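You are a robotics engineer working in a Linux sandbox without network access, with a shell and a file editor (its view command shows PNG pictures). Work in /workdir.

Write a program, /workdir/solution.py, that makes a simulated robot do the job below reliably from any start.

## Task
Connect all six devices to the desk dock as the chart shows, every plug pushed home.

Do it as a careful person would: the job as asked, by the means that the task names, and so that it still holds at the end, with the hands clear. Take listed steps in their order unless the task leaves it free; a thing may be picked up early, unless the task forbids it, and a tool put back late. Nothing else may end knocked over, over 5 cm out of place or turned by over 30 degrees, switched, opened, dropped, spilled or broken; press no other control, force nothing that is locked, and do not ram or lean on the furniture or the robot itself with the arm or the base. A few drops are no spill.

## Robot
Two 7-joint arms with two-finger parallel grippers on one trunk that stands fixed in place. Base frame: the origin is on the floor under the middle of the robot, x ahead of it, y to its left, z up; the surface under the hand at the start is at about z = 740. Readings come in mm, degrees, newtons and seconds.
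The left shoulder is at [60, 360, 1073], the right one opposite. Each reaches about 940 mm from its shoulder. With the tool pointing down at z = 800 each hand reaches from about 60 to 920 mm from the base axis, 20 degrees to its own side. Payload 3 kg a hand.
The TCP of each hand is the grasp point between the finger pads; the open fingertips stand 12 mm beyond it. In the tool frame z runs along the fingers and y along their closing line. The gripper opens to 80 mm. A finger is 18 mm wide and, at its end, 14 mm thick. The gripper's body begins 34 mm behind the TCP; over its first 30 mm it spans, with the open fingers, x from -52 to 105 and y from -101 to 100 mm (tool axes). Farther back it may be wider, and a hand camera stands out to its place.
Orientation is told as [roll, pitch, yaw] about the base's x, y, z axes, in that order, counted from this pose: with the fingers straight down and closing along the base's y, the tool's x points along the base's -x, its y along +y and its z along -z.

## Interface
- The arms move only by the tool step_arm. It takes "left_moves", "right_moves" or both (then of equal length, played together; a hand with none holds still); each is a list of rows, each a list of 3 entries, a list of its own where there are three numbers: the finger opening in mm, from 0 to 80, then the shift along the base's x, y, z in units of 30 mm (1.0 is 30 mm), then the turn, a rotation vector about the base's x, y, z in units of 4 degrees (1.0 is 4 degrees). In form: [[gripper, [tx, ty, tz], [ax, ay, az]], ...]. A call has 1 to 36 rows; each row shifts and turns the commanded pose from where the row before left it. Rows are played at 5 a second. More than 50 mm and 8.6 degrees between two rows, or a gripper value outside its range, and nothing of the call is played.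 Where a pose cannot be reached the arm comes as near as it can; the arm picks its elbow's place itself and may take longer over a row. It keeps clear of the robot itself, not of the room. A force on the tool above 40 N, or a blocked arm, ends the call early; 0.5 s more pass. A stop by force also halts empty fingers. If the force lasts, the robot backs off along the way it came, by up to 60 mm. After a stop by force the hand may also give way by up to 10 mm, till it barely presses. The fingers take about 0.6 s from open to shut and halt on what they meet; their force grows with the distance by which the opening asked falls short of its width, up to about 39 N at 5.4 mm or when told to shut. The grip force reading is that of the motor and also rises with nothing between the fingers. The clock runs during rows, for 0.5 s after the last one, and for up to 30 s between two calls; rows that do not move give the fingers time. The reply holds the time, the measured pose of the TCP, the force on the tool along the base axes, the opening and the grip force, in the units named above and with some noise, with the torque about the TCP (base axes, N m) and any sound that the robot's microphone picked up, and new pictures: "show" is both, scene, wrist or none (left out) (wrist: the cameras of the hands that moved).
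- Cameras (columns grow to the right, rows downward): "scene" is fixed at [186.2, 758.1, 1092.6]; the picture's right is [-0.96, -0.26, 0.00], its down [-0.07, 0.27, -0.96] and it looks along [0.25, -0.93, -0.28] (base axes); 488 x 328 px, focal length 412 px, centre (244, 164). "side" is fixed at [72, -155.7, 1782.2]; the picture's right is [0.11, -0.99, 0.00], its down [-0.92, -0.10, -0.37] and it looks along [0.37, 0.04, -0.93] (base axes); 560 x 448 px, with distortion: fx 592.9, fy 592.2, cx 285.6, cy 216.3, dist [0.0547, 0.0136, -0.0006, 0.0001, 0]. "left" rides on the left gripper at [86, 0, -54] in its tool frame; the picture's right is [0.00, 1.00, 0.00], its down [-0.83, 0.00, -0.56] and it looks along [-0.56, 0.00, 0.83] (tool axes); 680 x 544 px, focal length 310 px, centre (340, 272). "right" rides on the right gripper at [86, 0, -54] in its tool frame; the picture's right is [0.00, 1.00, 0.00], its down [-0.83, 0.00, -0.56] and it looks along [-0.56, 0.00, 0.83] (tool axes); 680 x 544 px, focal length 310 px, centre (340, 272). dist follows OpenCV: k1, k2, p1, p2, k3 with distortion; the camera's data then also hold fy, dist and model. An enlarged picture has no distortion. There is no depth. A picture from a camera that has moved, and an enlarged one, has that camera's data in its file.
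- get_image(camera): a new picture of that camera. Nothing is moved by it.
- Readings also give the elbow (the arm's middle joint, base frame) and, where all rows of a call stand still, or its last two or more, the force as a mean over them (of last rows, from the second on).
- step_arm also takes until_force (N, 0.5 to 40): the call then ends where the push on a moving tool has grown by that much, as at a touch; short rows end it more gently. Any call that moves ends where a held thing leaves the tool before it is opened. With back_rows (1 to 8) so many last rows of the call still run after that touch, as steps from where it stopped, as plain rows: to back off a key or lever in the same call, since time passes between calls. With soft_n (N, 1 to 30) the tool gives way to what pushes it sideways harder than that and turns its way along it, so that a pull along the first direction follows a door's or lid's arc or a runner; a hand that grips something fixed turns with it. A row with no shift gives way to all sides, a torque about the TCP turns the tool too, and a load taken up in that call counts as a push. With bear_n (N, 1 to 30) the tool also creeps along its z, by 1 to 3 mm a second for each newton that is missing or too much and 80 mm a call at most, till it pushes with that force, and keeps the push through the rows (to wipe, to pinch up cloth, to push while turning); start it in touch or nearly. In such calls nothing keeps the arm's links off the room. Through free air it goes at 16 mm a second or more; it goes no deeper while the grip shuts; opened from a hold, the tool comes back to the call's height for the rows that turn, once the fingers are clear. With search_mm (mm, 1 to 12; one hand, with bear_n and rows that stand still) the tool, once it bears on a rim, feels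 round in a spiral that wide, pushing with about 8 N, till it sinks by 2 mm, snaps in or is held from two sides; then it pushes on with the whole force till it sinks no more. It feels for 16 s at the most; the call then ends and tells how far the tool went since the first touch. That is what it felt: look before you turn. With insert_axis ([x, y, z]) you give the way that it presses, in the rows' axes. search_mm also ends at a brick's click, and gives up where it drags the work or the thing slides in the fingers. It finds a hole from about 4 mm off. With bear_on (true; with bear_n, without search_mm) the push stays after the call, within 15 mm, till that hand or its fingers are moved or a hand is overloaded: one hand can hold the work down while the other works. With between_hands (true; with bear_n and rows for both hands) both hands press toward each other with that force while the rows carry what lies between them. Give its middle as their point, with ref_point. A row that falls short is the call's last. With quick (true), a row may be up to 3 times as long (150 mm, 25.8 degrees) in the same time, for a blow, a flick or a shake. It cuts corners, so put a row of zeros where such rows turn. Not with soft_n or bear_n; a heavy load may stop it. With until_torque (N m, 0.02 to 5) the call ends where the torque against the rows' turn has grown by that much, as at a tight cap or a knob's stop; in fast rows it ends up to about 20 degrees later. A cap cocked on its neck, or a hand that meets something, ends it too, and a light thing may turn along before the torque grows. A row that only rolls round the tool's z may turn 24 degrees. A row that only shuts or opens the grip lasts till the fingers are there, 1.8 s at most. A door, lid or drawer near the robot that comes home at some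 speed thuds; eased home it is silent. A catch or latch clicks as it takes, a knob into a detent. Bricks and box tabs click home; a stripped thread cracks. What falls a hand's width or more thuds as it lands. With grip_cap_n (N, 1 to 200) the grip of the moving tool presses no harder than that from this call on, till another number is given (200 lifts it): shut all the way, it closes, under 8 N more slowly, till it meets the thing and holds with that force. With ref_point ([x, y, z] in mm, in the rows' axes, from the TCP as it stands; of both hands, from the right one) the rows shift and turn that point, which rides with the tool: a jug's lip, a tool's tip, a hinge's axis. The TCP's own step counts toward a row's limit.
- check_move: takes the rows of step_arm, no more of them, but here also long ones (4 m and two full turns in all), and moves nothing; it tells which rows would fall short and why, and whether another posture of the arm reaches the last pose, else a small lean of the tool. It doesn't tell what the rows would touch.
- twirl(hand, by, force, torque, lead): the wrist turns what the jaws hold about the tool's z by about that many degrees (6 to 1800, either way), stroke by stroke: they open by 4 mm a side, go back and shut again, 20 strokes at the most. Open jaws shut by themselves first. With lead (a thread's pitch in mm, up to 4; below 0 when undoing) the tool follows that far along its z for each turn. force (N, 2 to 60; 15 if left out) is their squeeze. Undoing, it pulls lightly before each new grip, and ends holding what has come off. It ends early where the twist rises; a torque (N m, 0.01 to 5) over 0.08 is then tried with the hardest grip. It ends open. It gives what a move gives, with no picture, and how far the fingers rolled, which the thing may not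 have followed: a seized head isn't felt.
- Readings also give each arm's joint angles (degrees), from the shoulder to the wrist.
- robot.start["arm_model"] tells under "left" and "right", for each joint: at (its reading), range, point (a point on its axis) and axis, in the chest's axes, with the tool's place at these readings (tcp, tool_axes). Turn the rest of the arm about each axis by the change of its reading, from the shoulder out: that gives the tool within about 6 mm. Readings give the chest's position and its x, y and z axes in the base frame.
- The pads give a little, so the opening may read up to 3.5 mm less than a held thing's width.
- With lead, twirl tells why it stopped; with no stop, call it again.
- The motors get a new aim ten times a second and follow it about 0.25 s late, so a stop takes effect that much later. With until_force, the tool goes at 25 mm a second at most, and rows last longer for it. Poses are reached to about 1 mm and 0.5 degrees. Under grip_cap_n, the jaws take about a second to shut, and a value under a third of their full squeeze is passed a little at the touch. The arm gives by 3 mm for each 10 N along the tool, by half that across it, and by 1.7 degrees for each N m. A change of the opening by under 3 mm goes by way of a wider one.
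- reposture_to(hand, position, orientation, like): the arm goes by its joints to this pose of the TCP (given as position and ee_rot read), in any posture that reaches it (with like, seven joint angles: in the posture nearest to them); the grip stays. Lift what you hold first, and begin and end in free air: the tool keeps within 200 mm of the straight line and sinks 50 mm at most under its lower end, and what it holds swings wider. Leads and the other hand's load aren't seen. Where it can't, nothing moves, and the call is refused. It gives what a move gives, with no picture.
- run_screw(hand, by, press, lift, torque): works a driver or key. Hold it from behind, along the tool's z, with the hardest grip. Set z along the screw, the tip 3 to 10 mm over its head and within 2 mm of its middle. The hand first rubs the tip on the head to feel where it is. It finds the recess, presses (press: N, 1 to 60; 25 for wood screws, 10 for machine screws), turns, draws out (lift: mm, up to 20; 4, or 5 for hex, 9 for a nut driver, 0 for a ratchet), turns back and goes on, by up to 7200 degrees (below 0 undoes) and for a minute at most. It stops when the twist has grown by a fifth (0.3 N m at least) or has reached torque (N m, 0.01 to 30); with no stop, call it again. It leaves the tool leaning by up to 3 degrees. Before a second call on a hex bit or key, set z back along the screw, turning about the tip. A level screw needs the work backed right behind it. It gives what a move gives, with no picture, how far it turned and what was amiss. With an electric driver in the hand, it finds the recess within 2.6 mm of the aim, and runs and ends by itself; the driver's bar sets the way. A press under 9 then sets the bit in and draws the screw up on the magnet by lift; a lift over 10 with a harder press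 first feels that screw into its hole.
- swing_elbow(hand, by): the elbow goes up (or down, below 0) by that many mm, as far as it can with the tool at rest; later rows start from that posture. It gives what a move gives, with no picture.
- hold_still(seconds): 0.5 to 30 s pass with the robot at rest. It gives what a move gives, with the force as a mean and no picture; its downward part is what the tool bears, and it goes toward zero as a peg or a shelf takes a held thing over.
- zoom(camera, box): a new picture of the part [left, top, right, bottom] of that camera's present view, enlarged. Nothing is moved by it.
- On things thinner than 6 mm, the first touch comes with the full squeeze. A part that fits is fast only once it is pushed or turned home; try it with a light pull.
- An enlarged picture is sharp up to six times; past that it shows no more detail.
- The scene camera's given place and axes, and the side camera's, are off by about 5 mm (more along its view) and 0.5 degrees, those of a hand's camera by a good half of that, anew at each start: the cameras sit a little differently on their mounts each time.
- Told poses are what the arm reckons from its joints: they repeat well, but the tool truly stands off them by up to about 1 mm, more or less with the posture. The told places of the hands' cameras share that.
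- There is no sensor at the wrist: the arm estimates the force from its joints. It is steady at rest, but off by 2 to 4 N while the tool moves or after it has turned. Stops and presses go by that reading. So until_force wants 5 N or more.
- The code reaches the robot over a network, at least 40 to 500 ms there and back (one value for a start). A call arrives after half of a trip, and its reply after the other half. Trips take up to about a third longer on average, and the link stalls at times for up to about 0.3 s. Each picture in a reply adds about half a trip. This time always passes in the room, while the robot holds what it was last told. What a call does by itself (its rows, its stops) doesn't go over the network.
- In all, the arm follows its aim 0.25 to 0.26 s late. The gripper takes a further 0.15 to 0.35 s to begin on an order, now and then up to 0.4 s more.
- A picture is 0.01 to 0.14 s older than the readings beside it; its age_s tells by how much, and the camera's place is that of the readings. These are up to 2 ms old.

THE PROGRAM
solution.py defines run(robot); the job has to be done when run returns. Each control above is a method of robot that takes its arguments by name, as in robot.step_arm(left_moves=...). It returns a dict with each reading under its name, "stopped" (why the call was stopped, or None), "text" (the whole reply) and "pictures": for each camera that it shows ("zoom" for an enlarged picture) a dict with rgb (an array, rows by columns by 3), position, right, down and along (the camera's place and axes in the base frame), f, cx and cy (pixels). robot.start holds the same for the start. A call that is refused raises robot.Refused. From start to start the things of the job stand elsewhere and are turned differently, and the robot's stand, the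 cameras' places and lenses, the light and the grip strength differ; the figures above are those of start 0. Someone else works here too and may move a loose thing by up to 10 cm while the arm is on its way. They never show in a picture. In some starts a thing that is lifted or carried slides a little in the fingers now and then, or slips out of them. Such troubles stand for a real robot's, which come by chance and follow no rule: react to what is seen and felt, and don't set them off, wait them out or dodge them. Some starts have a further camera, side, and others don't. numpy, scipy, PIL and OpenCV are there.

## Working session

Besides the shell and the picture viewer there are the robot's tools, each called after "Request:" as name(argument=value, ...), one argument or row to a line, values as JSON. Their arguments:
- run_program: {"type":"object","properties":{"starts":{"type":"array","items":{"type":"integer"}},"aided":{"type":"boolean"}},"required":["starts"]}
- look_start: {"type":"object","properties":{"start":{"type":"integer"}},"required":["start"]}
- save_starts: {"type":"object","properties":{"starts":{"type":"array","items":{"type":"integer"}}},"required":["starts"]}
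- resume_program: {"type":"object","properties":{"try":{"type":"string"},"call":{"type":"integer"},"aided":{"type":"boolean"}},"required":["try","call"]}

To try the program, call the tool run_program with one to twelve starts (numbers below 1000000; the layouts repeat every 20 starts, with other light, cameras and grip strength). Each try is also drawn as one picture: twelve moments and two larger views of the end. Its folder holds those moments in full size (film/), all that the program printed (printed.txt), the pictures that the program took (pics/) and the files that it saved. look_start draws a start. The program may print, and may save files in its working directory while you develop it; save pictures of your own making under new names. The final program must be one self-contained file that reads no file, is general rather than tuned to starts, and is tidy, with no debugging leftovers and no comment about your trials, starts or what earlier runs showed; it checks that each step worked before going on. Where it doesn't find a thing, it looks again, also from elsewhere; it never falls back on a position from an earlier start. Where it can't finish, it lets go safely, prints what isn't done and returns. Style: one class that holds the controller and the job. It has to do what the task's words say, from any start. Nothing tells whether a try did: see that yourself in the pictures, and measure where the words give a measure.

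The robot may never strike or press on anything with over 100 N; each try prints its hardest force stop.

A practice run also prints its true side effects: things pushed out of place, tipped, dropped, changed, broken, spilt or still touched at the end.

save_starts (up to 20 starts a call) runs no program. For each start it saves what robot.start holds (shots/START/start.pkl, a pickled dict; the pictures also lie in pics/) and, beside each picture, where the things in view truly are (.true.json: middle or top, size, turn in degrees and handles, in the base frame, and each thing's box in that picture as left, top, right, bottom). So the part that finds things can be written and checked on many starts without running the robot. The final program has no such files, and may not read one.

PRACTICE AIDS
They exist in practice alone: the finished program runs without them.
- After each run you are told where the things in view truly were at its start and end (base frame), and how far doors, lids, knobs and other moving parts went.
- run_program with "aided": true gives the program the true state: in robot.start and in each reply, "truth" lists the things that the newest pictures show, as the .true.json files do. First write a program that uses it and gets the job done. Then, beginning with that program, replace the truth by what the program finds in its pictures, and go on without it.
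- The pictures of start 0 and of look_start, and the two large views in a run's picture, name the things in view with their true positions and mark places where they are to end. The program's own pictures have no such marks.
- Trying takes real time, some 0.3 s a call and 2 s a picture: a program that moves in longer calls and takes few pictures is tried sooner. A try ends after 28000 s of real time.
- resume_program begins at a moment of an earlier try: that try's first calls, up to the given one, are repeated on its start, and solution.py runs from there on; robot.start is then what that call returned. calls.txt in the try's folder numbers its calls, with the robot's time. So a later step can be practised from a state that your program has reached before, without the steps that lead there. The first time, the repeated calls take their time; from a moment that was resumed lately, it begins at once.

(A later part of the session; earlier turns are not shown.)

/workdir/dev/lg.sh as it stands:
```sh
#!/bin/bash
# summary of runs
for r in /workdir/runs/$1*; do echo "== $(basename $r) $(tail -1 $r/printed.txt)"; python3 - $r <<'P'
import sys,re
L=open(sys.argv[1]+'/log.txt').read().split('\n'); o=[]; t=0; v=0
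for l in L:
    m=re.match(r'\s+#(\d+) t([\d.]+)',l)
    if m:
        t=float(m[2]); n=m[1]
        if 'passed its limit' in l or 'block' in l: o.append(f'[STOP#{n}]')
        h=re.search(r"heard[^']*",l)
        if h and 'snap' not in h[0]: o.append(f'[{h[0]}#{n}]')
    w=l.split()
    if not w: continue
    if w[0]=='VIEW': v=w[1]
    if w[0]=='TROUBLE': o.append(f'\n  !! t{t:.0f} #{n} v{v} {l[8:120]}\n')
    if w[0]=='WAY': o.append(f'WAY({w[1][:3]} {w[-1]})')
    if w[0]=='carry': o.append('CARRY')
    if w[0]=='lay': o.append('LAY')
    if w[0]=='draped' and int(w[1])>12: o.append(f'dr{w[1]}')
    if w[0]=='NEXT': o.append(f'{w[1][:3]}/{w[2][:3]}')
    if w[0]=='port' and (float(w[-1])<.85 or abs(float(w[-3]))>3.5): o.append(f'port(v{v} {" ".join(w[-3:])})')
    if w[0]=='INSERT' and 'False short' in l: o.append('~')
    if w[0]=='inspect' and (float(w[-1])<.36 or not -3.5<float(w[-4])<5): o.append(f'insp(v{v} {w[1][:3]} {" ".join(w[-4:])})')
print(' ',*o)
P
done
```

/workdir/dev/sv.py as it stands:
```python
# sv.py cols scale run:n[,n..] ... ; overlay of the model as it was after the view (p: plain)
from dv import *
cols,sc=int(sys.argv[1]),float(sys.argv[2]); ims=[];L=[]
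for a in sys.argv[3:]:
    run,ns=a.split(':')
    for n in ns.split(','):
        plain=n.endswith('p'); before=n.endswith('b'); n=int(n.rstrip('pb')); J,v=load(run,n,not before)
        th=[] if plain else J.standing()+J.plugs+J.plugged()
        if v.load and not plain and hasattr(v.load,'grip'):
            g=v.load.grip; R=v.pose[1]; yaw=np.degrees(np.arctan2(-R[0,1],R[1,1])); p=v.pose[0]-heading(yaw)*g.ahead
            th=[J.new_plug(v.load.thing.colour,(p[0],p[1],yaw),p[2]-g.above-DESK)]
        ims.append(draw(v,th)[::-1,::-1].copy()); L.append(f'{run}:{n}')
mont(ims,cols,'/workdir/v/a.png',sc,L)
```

Request:
run_program(
  starts=[72,91,61,81,67,71,75,78,79,82,84,90],
)

```text
start 72: the program ran to its end; ended at 477 s after 321 calls; force stops 0; side effects: none; picture: runs/024_start72/film.png
truly, at the start (base frame, mm): yellow lead middle [295.0, 174.0, 742.0]; yellow plug middle [381.0, -33.0, 747.0], turned -101.0 degrees; yellow plug middle [455.0, 331.0, 747.0], turned -102.0 degrees; blue lead middle [393.0, 113.0, 742.0]; blue plug middle [488.0, -3.0, 745.0], turned -90.0 degrees; blue plug middle [488.0, 228.0, 745.0], turned -90.0 degrees; black lead middle [424.0, 100.0, 744.0]; black plug middle [458.0, 38.0, 745.0], turned -92.0 degrees; green lead middle [399.0, -225.0, 745.0]; green plug middle [471.0, -192.0, 745.0], turned -99.0 degrees; green plug middle [460.0, -273.0, 745.0], turned -93.0 degrees; red lead middle [406.0, -246.0, 744.0]; red plug middle [487.0, -132.0, 745.0], turned -93.0 degrees; red plug middle [509.0, -360.0, 745.0], turned -90.0 degrees; white lead middle [308.0, -290.0, 742.0]; white plug middle [414.0, -93.0, 745.0], turned -85.0 degrees
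truly, at the end (base frame, mm): yellow lead middle [419.0, 150.0, 749.0]; yellow plug middle [545.0, -36.0, 768.0], turned -90.0 degrees; yellow plug middle [545.0, 339.0, 768.0], turned -90.0 degrees; blue lead middle [442.0, 113.0, 752.0]; blue plug middle [543.0, 2.0, 768.0], turned -90.0 degrees; blue plug middle [528.0, 228.0, 768.0], turned -90.0 degrees; black lead middle [472.0, 87.0, 751.0]; black plug middle [543.0, 40.0, 768.0], turned -90.0 degrees; green lead middle [481.0, -194.0, 762.0]; green plug middle [545.0, -150.0, 768.0], turned -90.0 degrees; green plug middle [550.0, -234.0, 768.0], turned -90.0 degrees; red lead middle [467.0, -231.0, 759.0]; red plug middle [542.0, -112.0, 768.0], turned -90.0 degrees; red plug middle [551.0, -353.0, 768.0], turned -90.0 degrees; white lead middle [414.0, -261.0, 749.0]; white plug middle [543.0, -74.0, 767.0], turned -90.0 degrees
244 s: the yellow plug slipped out of the fingers
t 477.3 views 62 calls 321

start 91: the program ran to its end; ended at 603 s after 298 calls; force stops 0; side effects: none; picture: runs/024_start91/film.png
truly, at the start (base frame, mm): yellow lead middle [351.0, 149.0, 742.0]; yellow plug middle [480.0, -35.0, 747.0], turned -89.0 degrees; yellow plug middle [474.0, 336.0, 747.0], turned -89.0 degrees; blue lead middle [380.0, 112.0, 742.0]; blue plug middle [476.0, -3.0, 745.0], turned -91.0 degrees; blue plug middle [475.0, 228.0, 745.0], turned -89.0 degrees; black lead middle [405.0, 113.0, 744.0]; black plug middle [431.0, 46.0, 745.0], turned -99.0 degrees; green lead middle [421.0, -199.0, 743.0]; green plug middle [490.0, -157.0, 745.0], turned -94.0 degrees; green plug middle [484.0, -249.0, 745.0], turned -94.0 degrees; red lead middle [350.0, -238.0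, 742.0]; red plug middle [413.0, -103.0, 745.0], turned -76.0 degrees; red plug middle [467.0, -328.0, 745.0], turned -76.0 degrees; white lead middle [339.0, -292.0, 743.0]; white plug middle [496.0, -115.0, 745.0], turned -98.0 degrees
truly, at the end (base frame, mm): yellow lead middle [418.0, 135.0, 749.0]; yellow plug middle [545.0, -50.0, 768.0], turned -90.0 degrees; yellow plug middle [545.0, 321.0, 768.0], turned -90.0 degrees; blue lead middle [440.0, 94.0, 752.0]; blue plug middle [543.0, -12.0, 767.0], turned -90.0 degrees; blue plug middle [528.0, 207.0, 768.0], turned -90.0 degrees; black lead middle [466.0, 73.0, 751.0]; black plug middle [543.0, 26.0, 768.0], turned -90.0 degrees; green lead middle [482.0, -214.0, 764.0]; green plug middle [545.0, -164.0, 768.0], turned -90.0 degrees; green plug middle [550.0, -263.0, 768.0], turned -90.0 degrees; red lead middle [455.0, -243.0, 752.0]; red plug middle [542.0, -126.0, 768.0], turned -90.0 degrees; red plug middle [552.0, -357.0, 768.0], turned -90.0 degrees; white lead middle [402.0, -272.0, 749.0]; white plug middle [543.0, -88.0, 768.0], turned -90.0 degrees
t 602.4 views 56 calls 298

start 61: the program ran to its end; ended at 636 s after 330 calls; force stops 1, the hardest at 40 N; side effects: none; picture: runs/024_start61/film.png
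truly, at the start (base frame, mm): yellow lead middle [307.0, 144.0, 742.0]; yellow plug middle [443.0, -34.0, 747.0], turned -86.0 degrees; yellow plug middle [421.0, 336.0, 747.0], turned -87.0 degrees; blue lead middle [430.0, 151.0, 742.0]; blue plug middle [511.0, 38.0, 745.0], turned -83.0 degrees; blue plug middle [483.0, 267.0, 745.0], turned -83.0 degrees; black lead middle [388.0, 102.0, 744.0]; black plug middle [415.0, 36.0, 746.0], turned -98.0 degrees; green lead middle [418.0, -257.0, 743.0]; green plug middle [477.0, -202.0, 745.0], turned -82.0 degrees; green plug middle [490.0, -294.0, 745.0], turned -82.0 degrees; red lead middle [392.0, -251.0, 742.0]; red plug middle [513.0, -166.0, 745.0], turned -106.0 degrees; red plug middle [449.0, -388.0, 745.0], turned -106.0 degrees; white lead middle [318.0, -281.0, 742.0]; white plug middle [410.0, -77.0, 745.0], turned -81.0 degrees
truly, at the end (base frame, mm): yellow lead middle [414.0, 133.0, 749.0]; yellow plug middle [545.0, -41.0, 768.0], turned -90.0 degrees; yellow plug middle [545.0, 314.0, 768.0], turned -90.0 degrees; blue lead middle [466.0, 120.0, 758.0]; blue plug middle [543.0, -3.0, 768.0], turned -90.0 degrees; blue plug middle [528.0, 234.0, 768.0], turned -89.0 degrees; black lead middle [466.0, 81.0, 750.0]; black plug middle [543.0, 35.0, 768.0], turned -90.0 degrees; green lead middle [482.0, -200.0, 763.0]; green plug middle [546.0, -155.0, 768.0], turned -90.0 degrees; green plug middle [551.0, -244.0, 768.0], turned -90.0 degrees; red lead middle [456.0, -234.0, 752.0]; red plug middle [542.0, -117.0, 768.0], turned -90.0 degrees; red plug middle [552.0, -349.0, 768.0], turned -90.0 degrees; white lead middle [412.0, -263.0, 749.0]; white plug middle [543.0, -79.0, 768.0],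 turned -90.0 degrees
t 636.2 views 61 calls 330

start 81: the program ran to its end; ended at 598 s after 352 calls; force stops 0; side effects: none; picture: runs/024_start81/film.png
truly, at the start (base frame, mm): yellow lead middle [307.0, 144.0, 742.0]; yellow plug middle [443.0, -34.0, 747.0], turned -86.0 degrees; yellow plug middle [421.0, 336.0, 747.0], turned -87.0 degrees; blue lead middle [430.0, 151.0, 742.0]; blue plug middle [511.0, 38.0, 745.0], turned -83.0 degrees; blue plug middle [483.0, 267.0, 745.0], turned -83.0 degrees; black lead middle [388.0, 102.0, 744.0]; black plug middle [415.0, 36.0, 746.0], turned -98.0 degrees; green lead middle [418.0, -257.0, 743.0]; green plug middle [477.0, -202.0, 745.0], turned -82.0 degrees; green plug middle [490.0, -294.0, 745.0], turned -82.0 degrees; red lead middle [392.0, -251.0, 742.0]; red plug middle [513.0, -166.0, 745.0], turned -106.0 degrees; red plug middle [449.0, -388.0, 745.0], turned -106.0 degrees; white lead middle [318.0, -281.0, 742.0]; white plug middle [410.0, -77.0, 745.0], turned -81.0 degrees
truly, at the end (base frame, mm): yellow lead middle [414.0, 134.0, 749.0]; yellow plug middle [545.0, -41.0, 768.0], turned -90.0 degrees; yellow plug middle [545.0, 314.0, 768.0], turned -90.0 degrees; blue lead middle [470.0, 132.0, 760.0]; blue plug middle [532.0, 74.0, 755.0], turned -2.0 degrees; blue plug middle [528.0, 234.0, 768.0], turned -90.0 degrees; black lead middle [465.0, 83.0, 753.0]; black plug middle [543.0, 35.0, 768.0], turned -90.0 degrees; green lead middle [482.0, -200.0, 763.0]; green plug middle [546.0, -155.0, 768.0], turned -90.0 degrees; green plug middle [551.0, -243.0, 768.0], turned -90.0 degrees; red lead middle [456.0, -234.0, 752.0]; red plug middle [542.0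, -117.0, 768.0], turned -90.0 degrees; red plug middle [552.0, -349.0, 768.0], turned -90.0 degrees; white lead middle [412.0, -263.0, 749.0]; white plug middle [543.0, -79.0, 768.0], turned -90.0 degrees
374 s: the blue lead is out of reach of the fingers
378 s: the blue lead is out of reach of the fingers
387 s: the blue lead is out of reach of the fingers
391 s: the blue lead is out of reach of the fingers
396 s: the blue plug is out of reach of the fingers
400 s: the blue lead is out of reach of the fingers
404 s: the blue lead is out of reach of the fingers
412 s: the blue lead is out of reach of the fingers
416 s: the blue lead is out of reach of the fingers
420 s: the blue plug is out of reach of the fingers
424 s: the blue lead is out of reach of the fingers
428 s: the blue lead is out of reach of the fingers
436 s: the blue lead is out of reach of the fingers
440 s: the blue lead is out of reach of the fingers
444 s: the blue plug is out of reach of the fingers
517 s: the blue lead is out of reach of the fingers
521 s: the blue lead is out of reach of the fingers
530 s: the blue lead is out of reach of the fingers
534 s: the blue lead is out of reach of the fingers
538 s: the blue plug is out of reach of the fingers
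543 s: the blue lead is out of reach of the fingers
547 s: the blue lead is out of reach of the fingers
556 s: the blue lead is out of reach of the fingers
560 s: the blue lead is out of reach of the fingers
564 s: the blue plug is out of reach of the fingers
Not done: the blue plug in the dock.
t 598.4 views 88 calls 352

start 67: the program ran to its end; ended at 490 s after 286 calls; force stops 2, the hardest at 40 N; side effects: none; picture: runs/024_start67/film.png
truly, at the start (base frame, mm): yellow lead middle [274.0, 212.0, 740.0]; yellow plug middle [341.0, -2.0, 747.0], turned -106.0 degrees; yellow plug middle [446.0, 354.0, 747.0], turned -106.0 degrees; blue lead middle [393.0, 163.0, 742.0]; blue plug middle [488.0, 47.0, 745.0], turned -90.0 degrees; blue plug middle [488.0, 278.0, 745.0], turned -90.0 degrees; black lead middle [450.0, 138.0, 744.0]; black plug middle [488.0, 79.0, 745.0], turned -87.0 degrees; green lead middle [376.0, -174.0, 743.0]; green plug middle [438.0, -122.0, 745.0], turned -85.0 degrees; green plug middle [446.0, -214.0, 745.0], turned -85.0 degrees; red lead middle [374.0, -182.0, 742.0]; red plug middle [480.0, -79.0, 745.0], turned -97.0 degrees; red plug middle [452.0, -308.0, 745.0], turned -97.0 degrees; white lead middle [318.0, -233.0, 742.0]; white plug middle [425.0, -36.0, 745.0], turned -85.0 degrees
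truly, at the end (base frame, mm): yellow lead middle [416.0, 185.0, 749.0]; yellow plug middle [545.0, 5.0, 768.0], turned -90.0 degrees; yellow plug middle [545.0, 370.0, 768.0], turned -90.0 degrees; blue lead middle [440.0, 151.0, 752.0]; blue plug middle [543.0, 43.0, 768.0], turned -90.0 degrees; blue plug middle [527.0, 265.0, 768.0], turned -89.0 degrees; black lead middle [471.0, 130.0, 751.0]; black plug middle [543.0, 81.0, 768.0], turned -90.0 degrees; green lead middle [481.0, -153.0, 764.0]; green plug middle [546.0, -109.0, 768.0], turned -90.0 degrees; green plug middle [550.0, -197.0, 768.0], turned -91.0 degrees; red lead middle [456.0, -188.0, 752.0]; red plug middle [542.0, -70.0, 768.0], turned -90.0 degrees; red plug middle [552.0, -304.0, 768.0], turned -90.0 degrees; white lead middle [411.0, -215.0, 749.0]; white plug middle [543.0, -32.0, 768.0], turned -90.0 degrees
168 s: the right hand falls short
t 490.1 views 56 calls 286

start 71: the program ran to its end; ended at 507 s after 304 calls; force stops 0; side effects: none; picture: runs/024_start71/film.png
truly, at the start (base frame, mm): yellow lead middle [351.0, 149.0, 742.0]; yellow plug middle [480.0, -35.0, 747.0], turned -89.0 degrees; yellow plug middle [474.0, 336.0, 747.0], turned -89.0 degrees; blue lead middle [380.0, 112.0, 742.0]; blue plug middle [476.0, -3.0, 745.0], turned -91.0 degrees; blue plug middle [475.0, 228.0, 745.0], turned -89.0 degrees; black lead middle [405.0, 113.0, 744.0]; black plug middle [431.0, 46.0, 745.0], turned -99.0 degrees; green lead middle [421.0, -199.0, 743.0]; green plug middle [490.0, -157.0, 745.0], turned -94.0 degrees; green plug middle [484.0, -249.0, 745.0], turned -94.0 degrees; red lead middle [350.0, -238.0, 742.0]; red plug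 middle [413.0, -103.0, 745.0], turned -76.0 degrees; red plug middle [467.0, -328.0, 745.0], turned -76.0 degrees; white lead middle [339.0, -292.0, 743.0]; white plug middle [496.0, -115.0, 745.0], turned -98.0 degrees
truly, at the end (base frame, mm): yellow lead middle [418.0, 135.0, 749.0]; yellow plug middle [545.0, -50.0, 768.0], turned -90.0 degrees; yellow plug middle [545.0, 322.0, 768.0], turned -90.0 degrees; blue lead middle [441.0, 96.0, 751.0]; blue plug middle [543.0, -12.0, 767.0], turned -90.0 degrees; blue plug middle [528.0, 208.0, 768.0], turned -91.0 degrees; black lead middle [466.0, 74.0, 752.0]; black plug middle [543.0, 26.0, 768.0], turned -90.0 degrees; green lead middle [482.0, -214.0, 764.0]; green plug middle [545.0, -164.0, 768.0], turned -90.0 degrees; green plug middle [550.0, -262.0, 768.0], turned -90.0 degrees; red lead middle [455.0, -243.0, 752.0]; red plug middle [542.0, -126.0, 768.0], turned -90.0 degrees; red plug middle [552.0, -357.0, 768.0], turned -90.0 degrees; white lead middle [402.0, -272.0, 749.0]; white plug middle [543.0, -88.0, 768.0], turned -90.0 degrees
t 506.4 views 59 calls 304

start 75: the program ran to its end; ended at 480 s after 288 calls; force stops 2, the hardest at 40 N; side effects: none; picture: runs/024_start75/film.png
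truly, at the start (base frame, mm): yellow lead middle [465.0, 45.0, 742.0]; yellow plug middle [590.0, -141.0, 747.0], turned -90.0 degrees; yellow plug middle [590.0, 230.0, 747.0], turned -90.0 degrees; blue lead middle [494.0, 13.0, 742.0]; blue plug middle [588.0, -103.0, 745.0], turned -90.0 degrees; blue plug middle [588.0, 128.0, 745.0], turned -90.0 degrees; black lead middle [523.0, -9.0, 744.0]; black plug middle [563.0, -68.0, 745.0], turned -86.0 degrees; green lead middle [506.0, -334.0, 743.0]; green plug middle [579.0, -301.0, 745.0], turned -100.0 degrees; green plug middle [563.0, -391.0, 745.0], turned -100.0 degrees; red lead middle [482.0, -332.0, 742.0]; red plug middle [570.0, -213.0, 745.0], turned -88.0 degrees; red plug middle [579.0, -444.0, 745.0], turned -88.0 degrees; white lead middle [451.0, -359.0, 742.0]; white plug middle [579.0, -175.0, 745.0], turned -91.0 degrees
truly, at the end (base frame, mm): yellow lead middle [520.0, 54.0, 749.0]; yellow plug middle [645.0, -133.0, 768.0], turned -90.0 degrees; yellow plug middle [645.0, 247.0, 768.0], turned -90.0 degrees; blue lead middle [541.0, 18.0, 753.0]; blue plug middle [643.0, -95.0, 768.0], turned -90.0 degrees; blue plug middle [627.0, 140.0, 768.0], turned -89.0 degrees; black lead middle [568.0, -11.0, 752.0]; black plug middle [643.0, -56.0, 768.0], turned -90.0 degrees; green lead middle [582.0, -290.0, 762.0]; green plug middle [646.0, -246.0, 768.0], turned -90.0 degrees; green plug middle [651.0, -337.0, 768.0], turned -90.0 degrees; red lead middle [554.0, -322.0, 752.0]; red plug middle [642.0, -208.0, 768.0], turned -90.0 degrees; red plug middle [652.0, -433.0, 768.0], turned -90.0 degrees; white lead middle [511.0, -351.0, 748.0]; white plug middle [643.0, -170.0, 767.0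], turned -90.0 degrees
t 479.6 views 56 calls 288

start 78: the program ran to its end; ended at 443 s after 277 calls; force stops 1, the hardest at 40 N; side effects: none; picture: runs/024_start78/film.png
truly, at the start (base frame, mm): yellow lead middle [400.0, 157.0, 744.0]; yellow plug middle [547.0, -5.0, 747.0], turned -84.0 degrees; yellow plug middle [505.0, 363.0, 747.0], turned -78.0 degrees; blue lead middle [365.0, 145.0, 742.0]; blue plug middle [476.0, 44.0, 745.0], turned -83.0 degrees; blue plug middle [443.0, 270.0, 745.0], turned -82.0 degrees; black lead middle [501.0, 144.0, 744.0]; black plug middle [540.0, 84.0, 745.0], turned -87.0 degrees; green lead middle [437.0, -196.0, 743.0]; green plug middle [486.0, -132.0, 745.0], turned -72.0 degrees; green plug middle [514.0, -220.0, 745.0], turned -72.0 degrees; red lead middle [423.0, -158.0, 742.0]; red plug middle [539.0, -65.0, 745.0], turned -102.0 degrees; red plug middle [490.0, -291.0, 745.0], turned -102.0 degrees; white lead middle [315.0, -215.0, 737.0]; white plug middle [382.0, -13.0, 745.0], turned -81.0 degrees
truly, at the end (base frame, mm): yellow lead middle [469.0, 203.0, 748.0]; yellow plug middle [595.0, 18.0, 768.0], turned -90.0 degrees; yellow plug middle [595.0, 394.0, 768.0], turned -90.0 degrees; blue lead middle [492.0, 169.0, 752.0]; blue plug middle [593.0, 56.0, 768.0], turned -90.0 degrees; blue plug middle [578.0, 287.0, 768.0], turned -90.0 degrees; black lead middle [522.0, 140.0, 751.0]; black plug middle [593.0, 94.0, 768.0], turned -90.0 degrees; green lead middle [532.0, -142.0, 764.0]; green plug middle [595.0, -96.0, 768.0], turned -90.0 degrees; green plug middle [600.0, -187.0, 768.0], turned -90.0 degrees; red lead middle [505.0, -174.0, 752.0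]; red plug middle [591.0, -58.0, 768.0], turned -90.0 degrees; red plug middle [601.0, -290.0, 768.0], turned -90.0 degrees; white lead middle [460.0, -198.0, 749.0]; white plug middle [592.0, -20.0, 768.0], turned -90.0 degrees
t 442.5 views 54 calls 277

start 79: the program ran to its end; ended at 447 s after 291 calls; force stops 0; side effects: none; picture: runs/024_start79/film.png
truly, at the start (base frame, mm): yellow lead middle [436.0, 142.0, 742.0]; yellow plug middle [565.0, -41.0, 747.0], turned -89.0 degrees; yellow plug middle [558.0, 329.0, 747.0], turned -89.0 degrees; blue lead middle [375.0, 104.0, 744.0]; blue plug middle [473.0, -11.0, 746.0], turned -91.0 degrees; blue plug middle [467.0, 213.0, 746.0], turned -94.0 degrees; black lead middle [483.0, 130.0, 744.0]; black plug middle [510.0, 64.0, 745.0], turned -98.0 degrees; green lead middle [435.0, -227.0, 743.0]; green plug middle [464.0, -152.0, 745.0], turned -56.0 degrees; green plug middle [515.0, -228.0, 745.0], turned -56.0 degrees; red lead middle [395.0, -233.0, 745.0]; red plug middle [460.0, -101.0, 746.0], turned -78.0 degrees; red plug middle [511.0, -327.0, 745.0], turned -78.0 degrees; white lead middle [412.0, -264.0, 742.0]; white plug middle [527.0, -76.0, 745.0], turned -92.0 degrees
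truly, at the end (base frame, mm): yellow lead middle [469.0, 145.0, 748.0]; yellow plug middle [595.0, -41.0, 768.0], turned -90.0 degrees; yellow plug middle [595.0, 336.0, 768.0], turned -90.0 degrees; blue lead middle [492.0, 110.0, 752.0]; blue plug middle [593.0, -3.0, 768.0], turned -90.0 degrees; blue plug middle [578.0, 228.0, 768.0], turned -90.0 degrees; black lead middle [517.0, 92.0, 751.0]; black plug middle [593.0, 35.0, 768.0], turned -90.0 degrees; green lead middle [532.0, -201.0, 764.0]; green plug middle [595.0, -155.0, 768.0], turned -90.0 degrees; green plug middle [600.0, -245.0, 768.0], turned -90.0 degrees; red lead middle [504.0, -229.0, 752.0]; red plug middle [592.0, -117.0, 768.0], turned -90.0 degrees; red plug middle [602.0, -339.0, 768.0], turned -90.0 degrees; white lead middle [462.0, -261.0, 749.0]; white plug middle [593.0, -79.0, 768.0], turned -90.0 degrees
t 446.6 views 56 calls 291

start 82: the program ran to its end; ended at 429 s after 258 calls; force stops 0; side effects: none; picture: runs/024_start82/film.png
truly, at the start (base frame, mm): yellow lead middle [432.0, 244.0, 743.0]; yellow plug middle [571.0, 66.0, 747.0], turned -87.0 degrees; yellow plug middle [545.0, 436.0, 747.0], turned -86.0 degrees; blue lead middle [426.0, 237.0, 743.0]; blue plug middle [499.0, 107.0, 745.0], turned -100.0 degrees; blue plug middle [538.0, 335.0, 745.0], turned -102.0 degrees; black lead middle [542.0, 276.0, 744.0]; black plug middle [545.0, 205.0, 745.0], turned -118.0 degrees; green lead middle [457.0, -87.0, 746.0]; green plug middle [519.0, -41.0, 746.0], turned -89.0 degrees; green plug middle [528.0, -122.0, 746.0], turned -82.0 degrees; red lead middle [492.0, -129.0, 742.0]; red plug middle [584.0, -13.0, 745.0],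 turned -90.0 degrees; red plug middle [586.0, -244.0, 745.0], turned -89.0 degrees; white lead middle [391.0, -171.0, 742.0]; white plug middle [470.0, 39.0, 745.0], turned -77.0 degrees
truly, at the end (base frame, mm): yellow lead middle [529.0, 241.0, 748.0]; yellow plug middle [645.0, 59.0, 768.0], turned -90.0 degrees; yellow plug middle [644.0, 420.0, 767.0], turned -90.0 degrees; blue lead middle [543.0, 219.0, 754.0]; blue plug middle [643.0, 97.0, 768.0], turned -90.0 degrees; blue plug middle [628.0, 340.0, 768.0], turned -90.0 degrees; black lead middle [574.0, 204.0, 751.0]; black plug middle [643.0, 135.0, 768.0], turned -90.0 degrees; green lead middle [582.0, -103.0, 763.0]; green plug middle [645.0, -55.0, 768.0], turned -90.0 degrees; green plug middle [650.0, -149.0, 768.0], turned -89.0 degrees; red lead middle [556.0, -134.0, 752.0]; red plug middle [642.0, -17.0, 768.0], turned -90.0 degrees; red plug middle [652.0, -249.0, 768.0], turned -90.0 degrees; white lead middle [513.0, -161.0, 749.0]; white plug middle [643.0, 21.0, 768.0], turned -90.0 degrees
t 428.8 views 53 calls 258

start 84: the program ran to its end; ended at 393 s after 264 calls; force stops 0; side effects: none; picture: runs/024_start84/film.png
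truly, at the start (base frame, mm): yellow lead middle [335.0, 135.0, 742.0]; yellow plug middle [466.0, -48.0, 747.0], turned -89.0 degrees; yellow plug middle [458.0, 323.0, 747.0], turned -89.0 degrees; blue lead middle [338.0, 106.0, 742.0]; blue plug middle [448.0, 5.0, 745.0], turned -82.0 degrees; blue plug middle [414.0, 234.0, 745.0], turned -83.0 degrees; black lead middle [409.0, 141.0, 744.0]; black plug middle [429.0, 73.0, 745.0], turned -104.0 degrees; green lead middle [375.0, -222.0, 743.0]; green plug middle [431.0, -164.0, 745.0], turned -78.0 degrees; green plug middle [449.0, -254.0, 745.0], turned -78.0 degrees; red lead middle [338.0, -213.0, 742.0]; red plug middle [456.0, -122.0, 745.0], turned -104.0 degrees; red plug middle [402.0, -347.0, 745.0], turned -104.0 degrees; white lead middle [307.0, -290.0, 742.0]; white plug middle [381.0, -79.0, 745.0], turned -76.0 degrees
truly, at the end (base frame, mm): yellow lead middle [417.0, 140.0, 749.0]; yellow plug middle [545.0, -41.0, 768.0], turned -90.0 degrees; yellow plug middle [545.0, 327.0, 768.0], turned -90.0 degrees; blue lead middle [442.0, 111.0, 752.0]; blue plug middle [543.0, -3.0, 768.0], turned -90.0 degrees; blue plug middle [528.0, 230.0, 768.0], turned -90.0 degrees; black lead middle [467.0, 90.0, 752.0]; black plug middle [543.0, 35.0, 768.0], turned -90.0 degrees; green lead middle [483.0, -205.0, 764.0]; green plug middle [546.0, -155.0, 768.0], turned -90.0 degrees; green plug middle [551.0, -254.0, 768.0], turned -90.0 degrees; red lead middle [456.0, -235.0, 752.0]; red plug middle [542.0, -117.0, 768.0], turned -90.0 degrees; red plug middle [552.0, -351.0, 768.0], turned -90.0 degrees; white lead middle [417.0, -268.0, 749.0]; white plug middle [543.0, -79.0, 768.0],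 turned -90.0 degrees
t 393.3 views 53 calls 264

start 90: the program ran to its end; ended at 512 s after 295 calls; force stops 0; side effects: none; picture: runs/024_start90/film.png
truly, at the start (base frame, mm): yellow lead middle [406.0, 95.0, 742.0]; yellow plug middle [581.0, -44.0, 747.0], turned -72.0 degrees; yellow plug middle [469.0, 309.0, 747.0], turned -72.0 degrees; blue lead middle [441.0, 126.0, 742.0]; blue plug middle [537.0, 12.0, 745.0], turned -89.0 degrees; blue plug middle [534.0, 243.0, 745.0], turned -89.0 degrees; black lead middle [504.0, 129.0, 744.0]; black plug middle [526.0, 61.0, 745.0], turned -102.0 degrees; green lead middle [522.0, -263.0, 743.0]; green plug middle [572.0, -199.0, 745.0], turned -73.0 degrees; green plug middle [600.0, -287.0, 745.0], turned -72.0 degrees; red lead middle [488.0, -212.0, 742.0]; red plug middle [612.0, -130.0, 745.0], turned -108.0 degrees; red plug middle [542.0, -351.0, 745.0], turned -108.0 degrees; white lead middle [416.0, -273.0, 742.0]; white plug middle [549.0, -93.0, 745.0], turned -93.0 degrees
truly, at the end (base frame, mm): yellow lead middle [520.0, 147.0, 748.0]; yellow plug middle [645.0, -41.0, 768.0], turned -91.0 degrees; yellow plug middle [645.0, 339.0, 768.0], turned -90.0 degrees; blue lead middle [543.0, 114.0, 752.0]; blue plug middle [643.0, -4.0, 768.0], turned -90.0 degrees; blue plug middle [627.0, 238.0, 768.0], turned -89.0 degrees; black lead middle [567.0, 84.0, 753.0]; black plug middle [643.0, 35.0, 768.0], turned -90.0 degrees; green lead middle [581.0, -198.0, 763.0]; green plug middle [645.0, -155.0, 768.0], turned -90.0 degrees; green plug middle [650.0, -239.0, 768.0], turned -90.0 degrees; red lead middle [553.0, -226.0, 752.0]; red plug middle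 [642.0, -117.0, 768.0], turned -90.0 degrees; red plug middle [652.0, -335.0, 768.0], turned -90.0 degrees; white lead middle [513.0, -263.0, 749.0]; white plug middle [643.0, -79.0, 768.0], turned -90.0 degrees
t 512.3 views 58 calls 295
```

```bash
cd /workdir/dev; bash lg.sh 024 | grep -v "out of reach" | cut -c1-260 | grep -v '^ *$' | head -50; grep -E "NEXT|WAY|lay down|TROUBLE|sighted|pick|gripped|INSERT|VIEW|port |pop|DRAW|draped" ../runs/024_start81/log.txt | sed -E 's/namespace//; s/np.float64//; s/above=\([0-9.]+\), //; s/cpu [0-9]+//' | cut -c1-130 | sed -n '/NEXT black/,$p' | head -50
```

```text
== 024_start61 t 636.2 views 61 calls 330
  gre/doc WAY(red 35) LAY gre/spe dr22 red/doc red/mic whi/doc whi/pro bla/doc WAY(blu 23) LAY [STOP#208] dr42 blu/doc blu/dri yel/doc yel/rou
== 024_start67 t 490.1 views 56 calls 286
  [STOP#15] [STOP#17] gre/doc gre/spe 
  !! t168 #91 v23 the right hand falls short
 bla/doc blu/doc blu/dri yel/doc yel/rou gre/spe red/doc red/mic whi/doc whi/pro
== 024_start71 t 506.4 views 59 calls 304
  gre/doc gre/spe bla/doc blu/doc blu/dri yel/doc yel/rou red/doc WAY(whi 9) LAY dr30 red/mic whi/doc whi/pro
== 024_start72 t 477.3 views 62 calls 321
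  CARRY bla/doc blu/doc blu/dri yel/doc yel/rou 
  !! t244 #155 v30 the yellow plug slipped out of the fingers
 gre/doc WAY(red 3) LAY gre/spe dr16 red/doc red/mic whi/doc whi/pro yel/rou
== 024_start75 t 479.6 views 56 calls 288
  [STOP#15] gre/doc gre/spe LAY red/doc red/mic whi/doc [STOP#148] whi/pro bla/doc blu/doc blu/dri yel/doc yel/rou
== 024_start78 t 442.5 views 54 calls 277
  [STOP#15] CARRY gre/doc gre/spe dr32 red/doc red/mic bla/doc blu/doc blu/dri yel/doc yel/rou ~ whi/doc whi/pro
== 024_start79 t 446.6 views 56 calls 291
  CARRY LAY gre/doc gre/spe red/doc red/mic whi/doc whi/pro bla/doc blu/doc blu/dri yel/doc yel/rou
== 024_start81 t 598.4 views 88 calls 352
  gre/doc WAY(red 35) LAY gre/spe dr21 red/doc red/mic whi/doc whi/pro bla/doc WAY(blu 24) LAY dr54 blu/doc 
 blu/doc 
 blu/doc 
 blu/dri yel/doc yel/rou blu/doc 
 blu/doc 
== 024_start82 t 428.8 views 53 calls 258
  gre/doc gre/spe red/doc red/mic whi/doc dr39 whi/pro bla/doc blu/doc blu/dri yel/doc yel/rou
== 024_start84 t 393.3 views 53 calls 264
  gre/doc gre/spe dr22 red/doc red/mic whi/doc whi/pro bla/doc blu/doc blu/dri yel/doc yel/rou
== 024_start90 t 512.3 views 58 calls 295
  gre/doc WAY(red 0) LAY gre/spe dr25 red/doc ~ ~ bla/doc blu/doc blu/dri yel/doc yel/rou red/doc red/mic whi/doc whi/pro
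== 024_start91 t 602.4 views 56 calls 298
  gre/doc gre/spe bla/doc blu/doc blu/dri yel/doc yel/rou red/doc WAY(whi 12) LAY dr18 red/mic whi/doc whi/pro ~
NEXT black dock bla25 blu150 blu290 yel290 yel430
VIEW 34 #182 
VIEW 35 #184 
sighted black [428.5  30.4 -27. ] -> [429.7  31.4 -20. ] 0.73
WAY blue [527.   39.8   7.5] 24
VIEW 36 #186 
sighted blue [527.   39.8   7.5] -> [525.5  40.3   7.5] 0.88
pick blue (lean=14, ahead=-16, width=16, opening=30)
gripped -0.7 ahead -15.8 high 0.1 [-1.2, -1.7, 1.1]
draped 0
lay down blue ((113.92634424831512), array([488.8,  -1.5,   0. ]))
VIEW 37 #198 
sighted black [429.7  31.4 -20. ] -> [438.7  27.7 -19.5] 0.63
DRAW black [438.7  27.7 -19.5] 26 [389.   46.2 752. ] [335.4   1.2 754. ] [388.4   1.2   0. ]
VIEW 38 #207 
sighted black [388.4   1.2   0. ] -> [366.3 -19.8 -40.5] 0.6
pick black (lean=14, ahead=-20, width=12, opening=26)
gripped -0.2 ahead -20.8 high 0.2 [1.4, 0.1, 1.1]
draped 54
VIEW 39 #216 
port black dock -0.5 0.7 1.0
INSERT black dock snap True short [0.7 0.2 0.2] [-18.6, 2.6, 4.5] False snap
NEXT blue dock blu0 blu140 yel155 yel295
VIEW 40 #222 
VIEW 41 #224 
sighted blue [435.9 -16.6 -11.5] -> [534.4  82.1 109.5] 0.61
VIEW 42 #226 
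sighted blue [534.4  82.1 109.5] -> [553.7  74.3 -15. ] 0.62
TROUBLE the blue lead is out of reach of the fingers
VIEW 43 #228 
sighted blue [553.7  74.3 -15. ] -> [533.   82.8 116. ] 0.63
TROUBLE the blue lead is out of reach of the fingers
VIEW 44 #230 
sighted blue [533.   82.8 116. ] -> [553.9  74.5 -13. ] 0.63
VIEW 45 #232 
sighted blue [553.9  74.5 -13. ] -> [533.5  83.2 116.5] 0.61
TROUBLE the blue lead is out of reach of the fingers
VIEW 46 #234 
sighted blue [533.5  83.2 116.5] -> [553.7  74.6 -13. ] 0.63
TROUBLE the blue lead is out of reach of the fingers
VIEW 47 #236 
sighted blue [553.7  74.6 -13. ] -> [534.   83.2 115.5] 0.59
TROUBLE the blue plug is out of reach of the fingers
NEXT blue dock blu50 blu140 yel140 yel280
VIEW 48 #238 
sighted blue [534.   83.2 115.5] -> [553.9  74.8 -12. ] 0.63
TROUBLE the blue lead is out of reach of the fingers
VIEW 49 #240 
sighted blue [553.9  74.8 -12. ] -> [533.1  83.  117.5] 0.65
TROUBLE the blue lead is out of reach of the fingers
```

```bash
cd /workdir/dev; python sv.py 3 0.9 024_81:35p,37p,38p,40p,41p,42p
```

```text
(no output)
```

View /workdir/v/a.png

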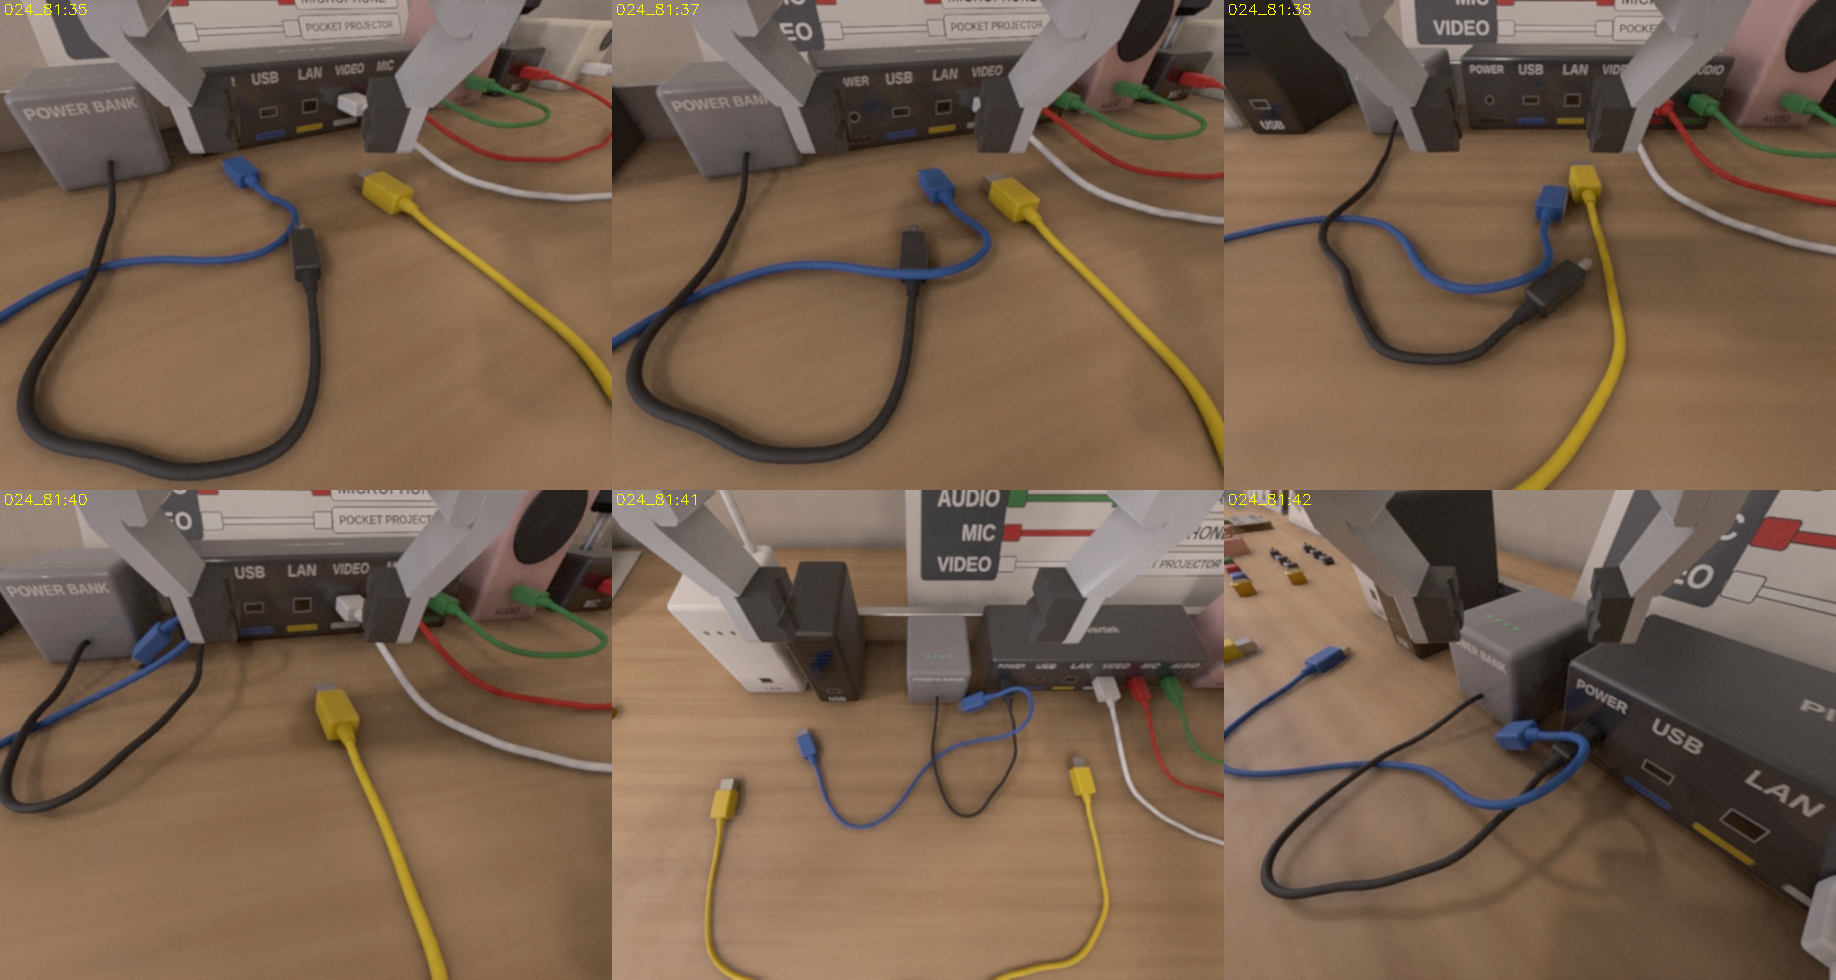

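```bash
cd /workdir/dev; python sv.py 4 0.68 024_81:39p 022_91:38p,42p,45p 020_61:36p 020_69:37p 020_76:47p 022_81:40p 024_61:38p,39p,40p 022_85:32p
```

```text
(no output)
```

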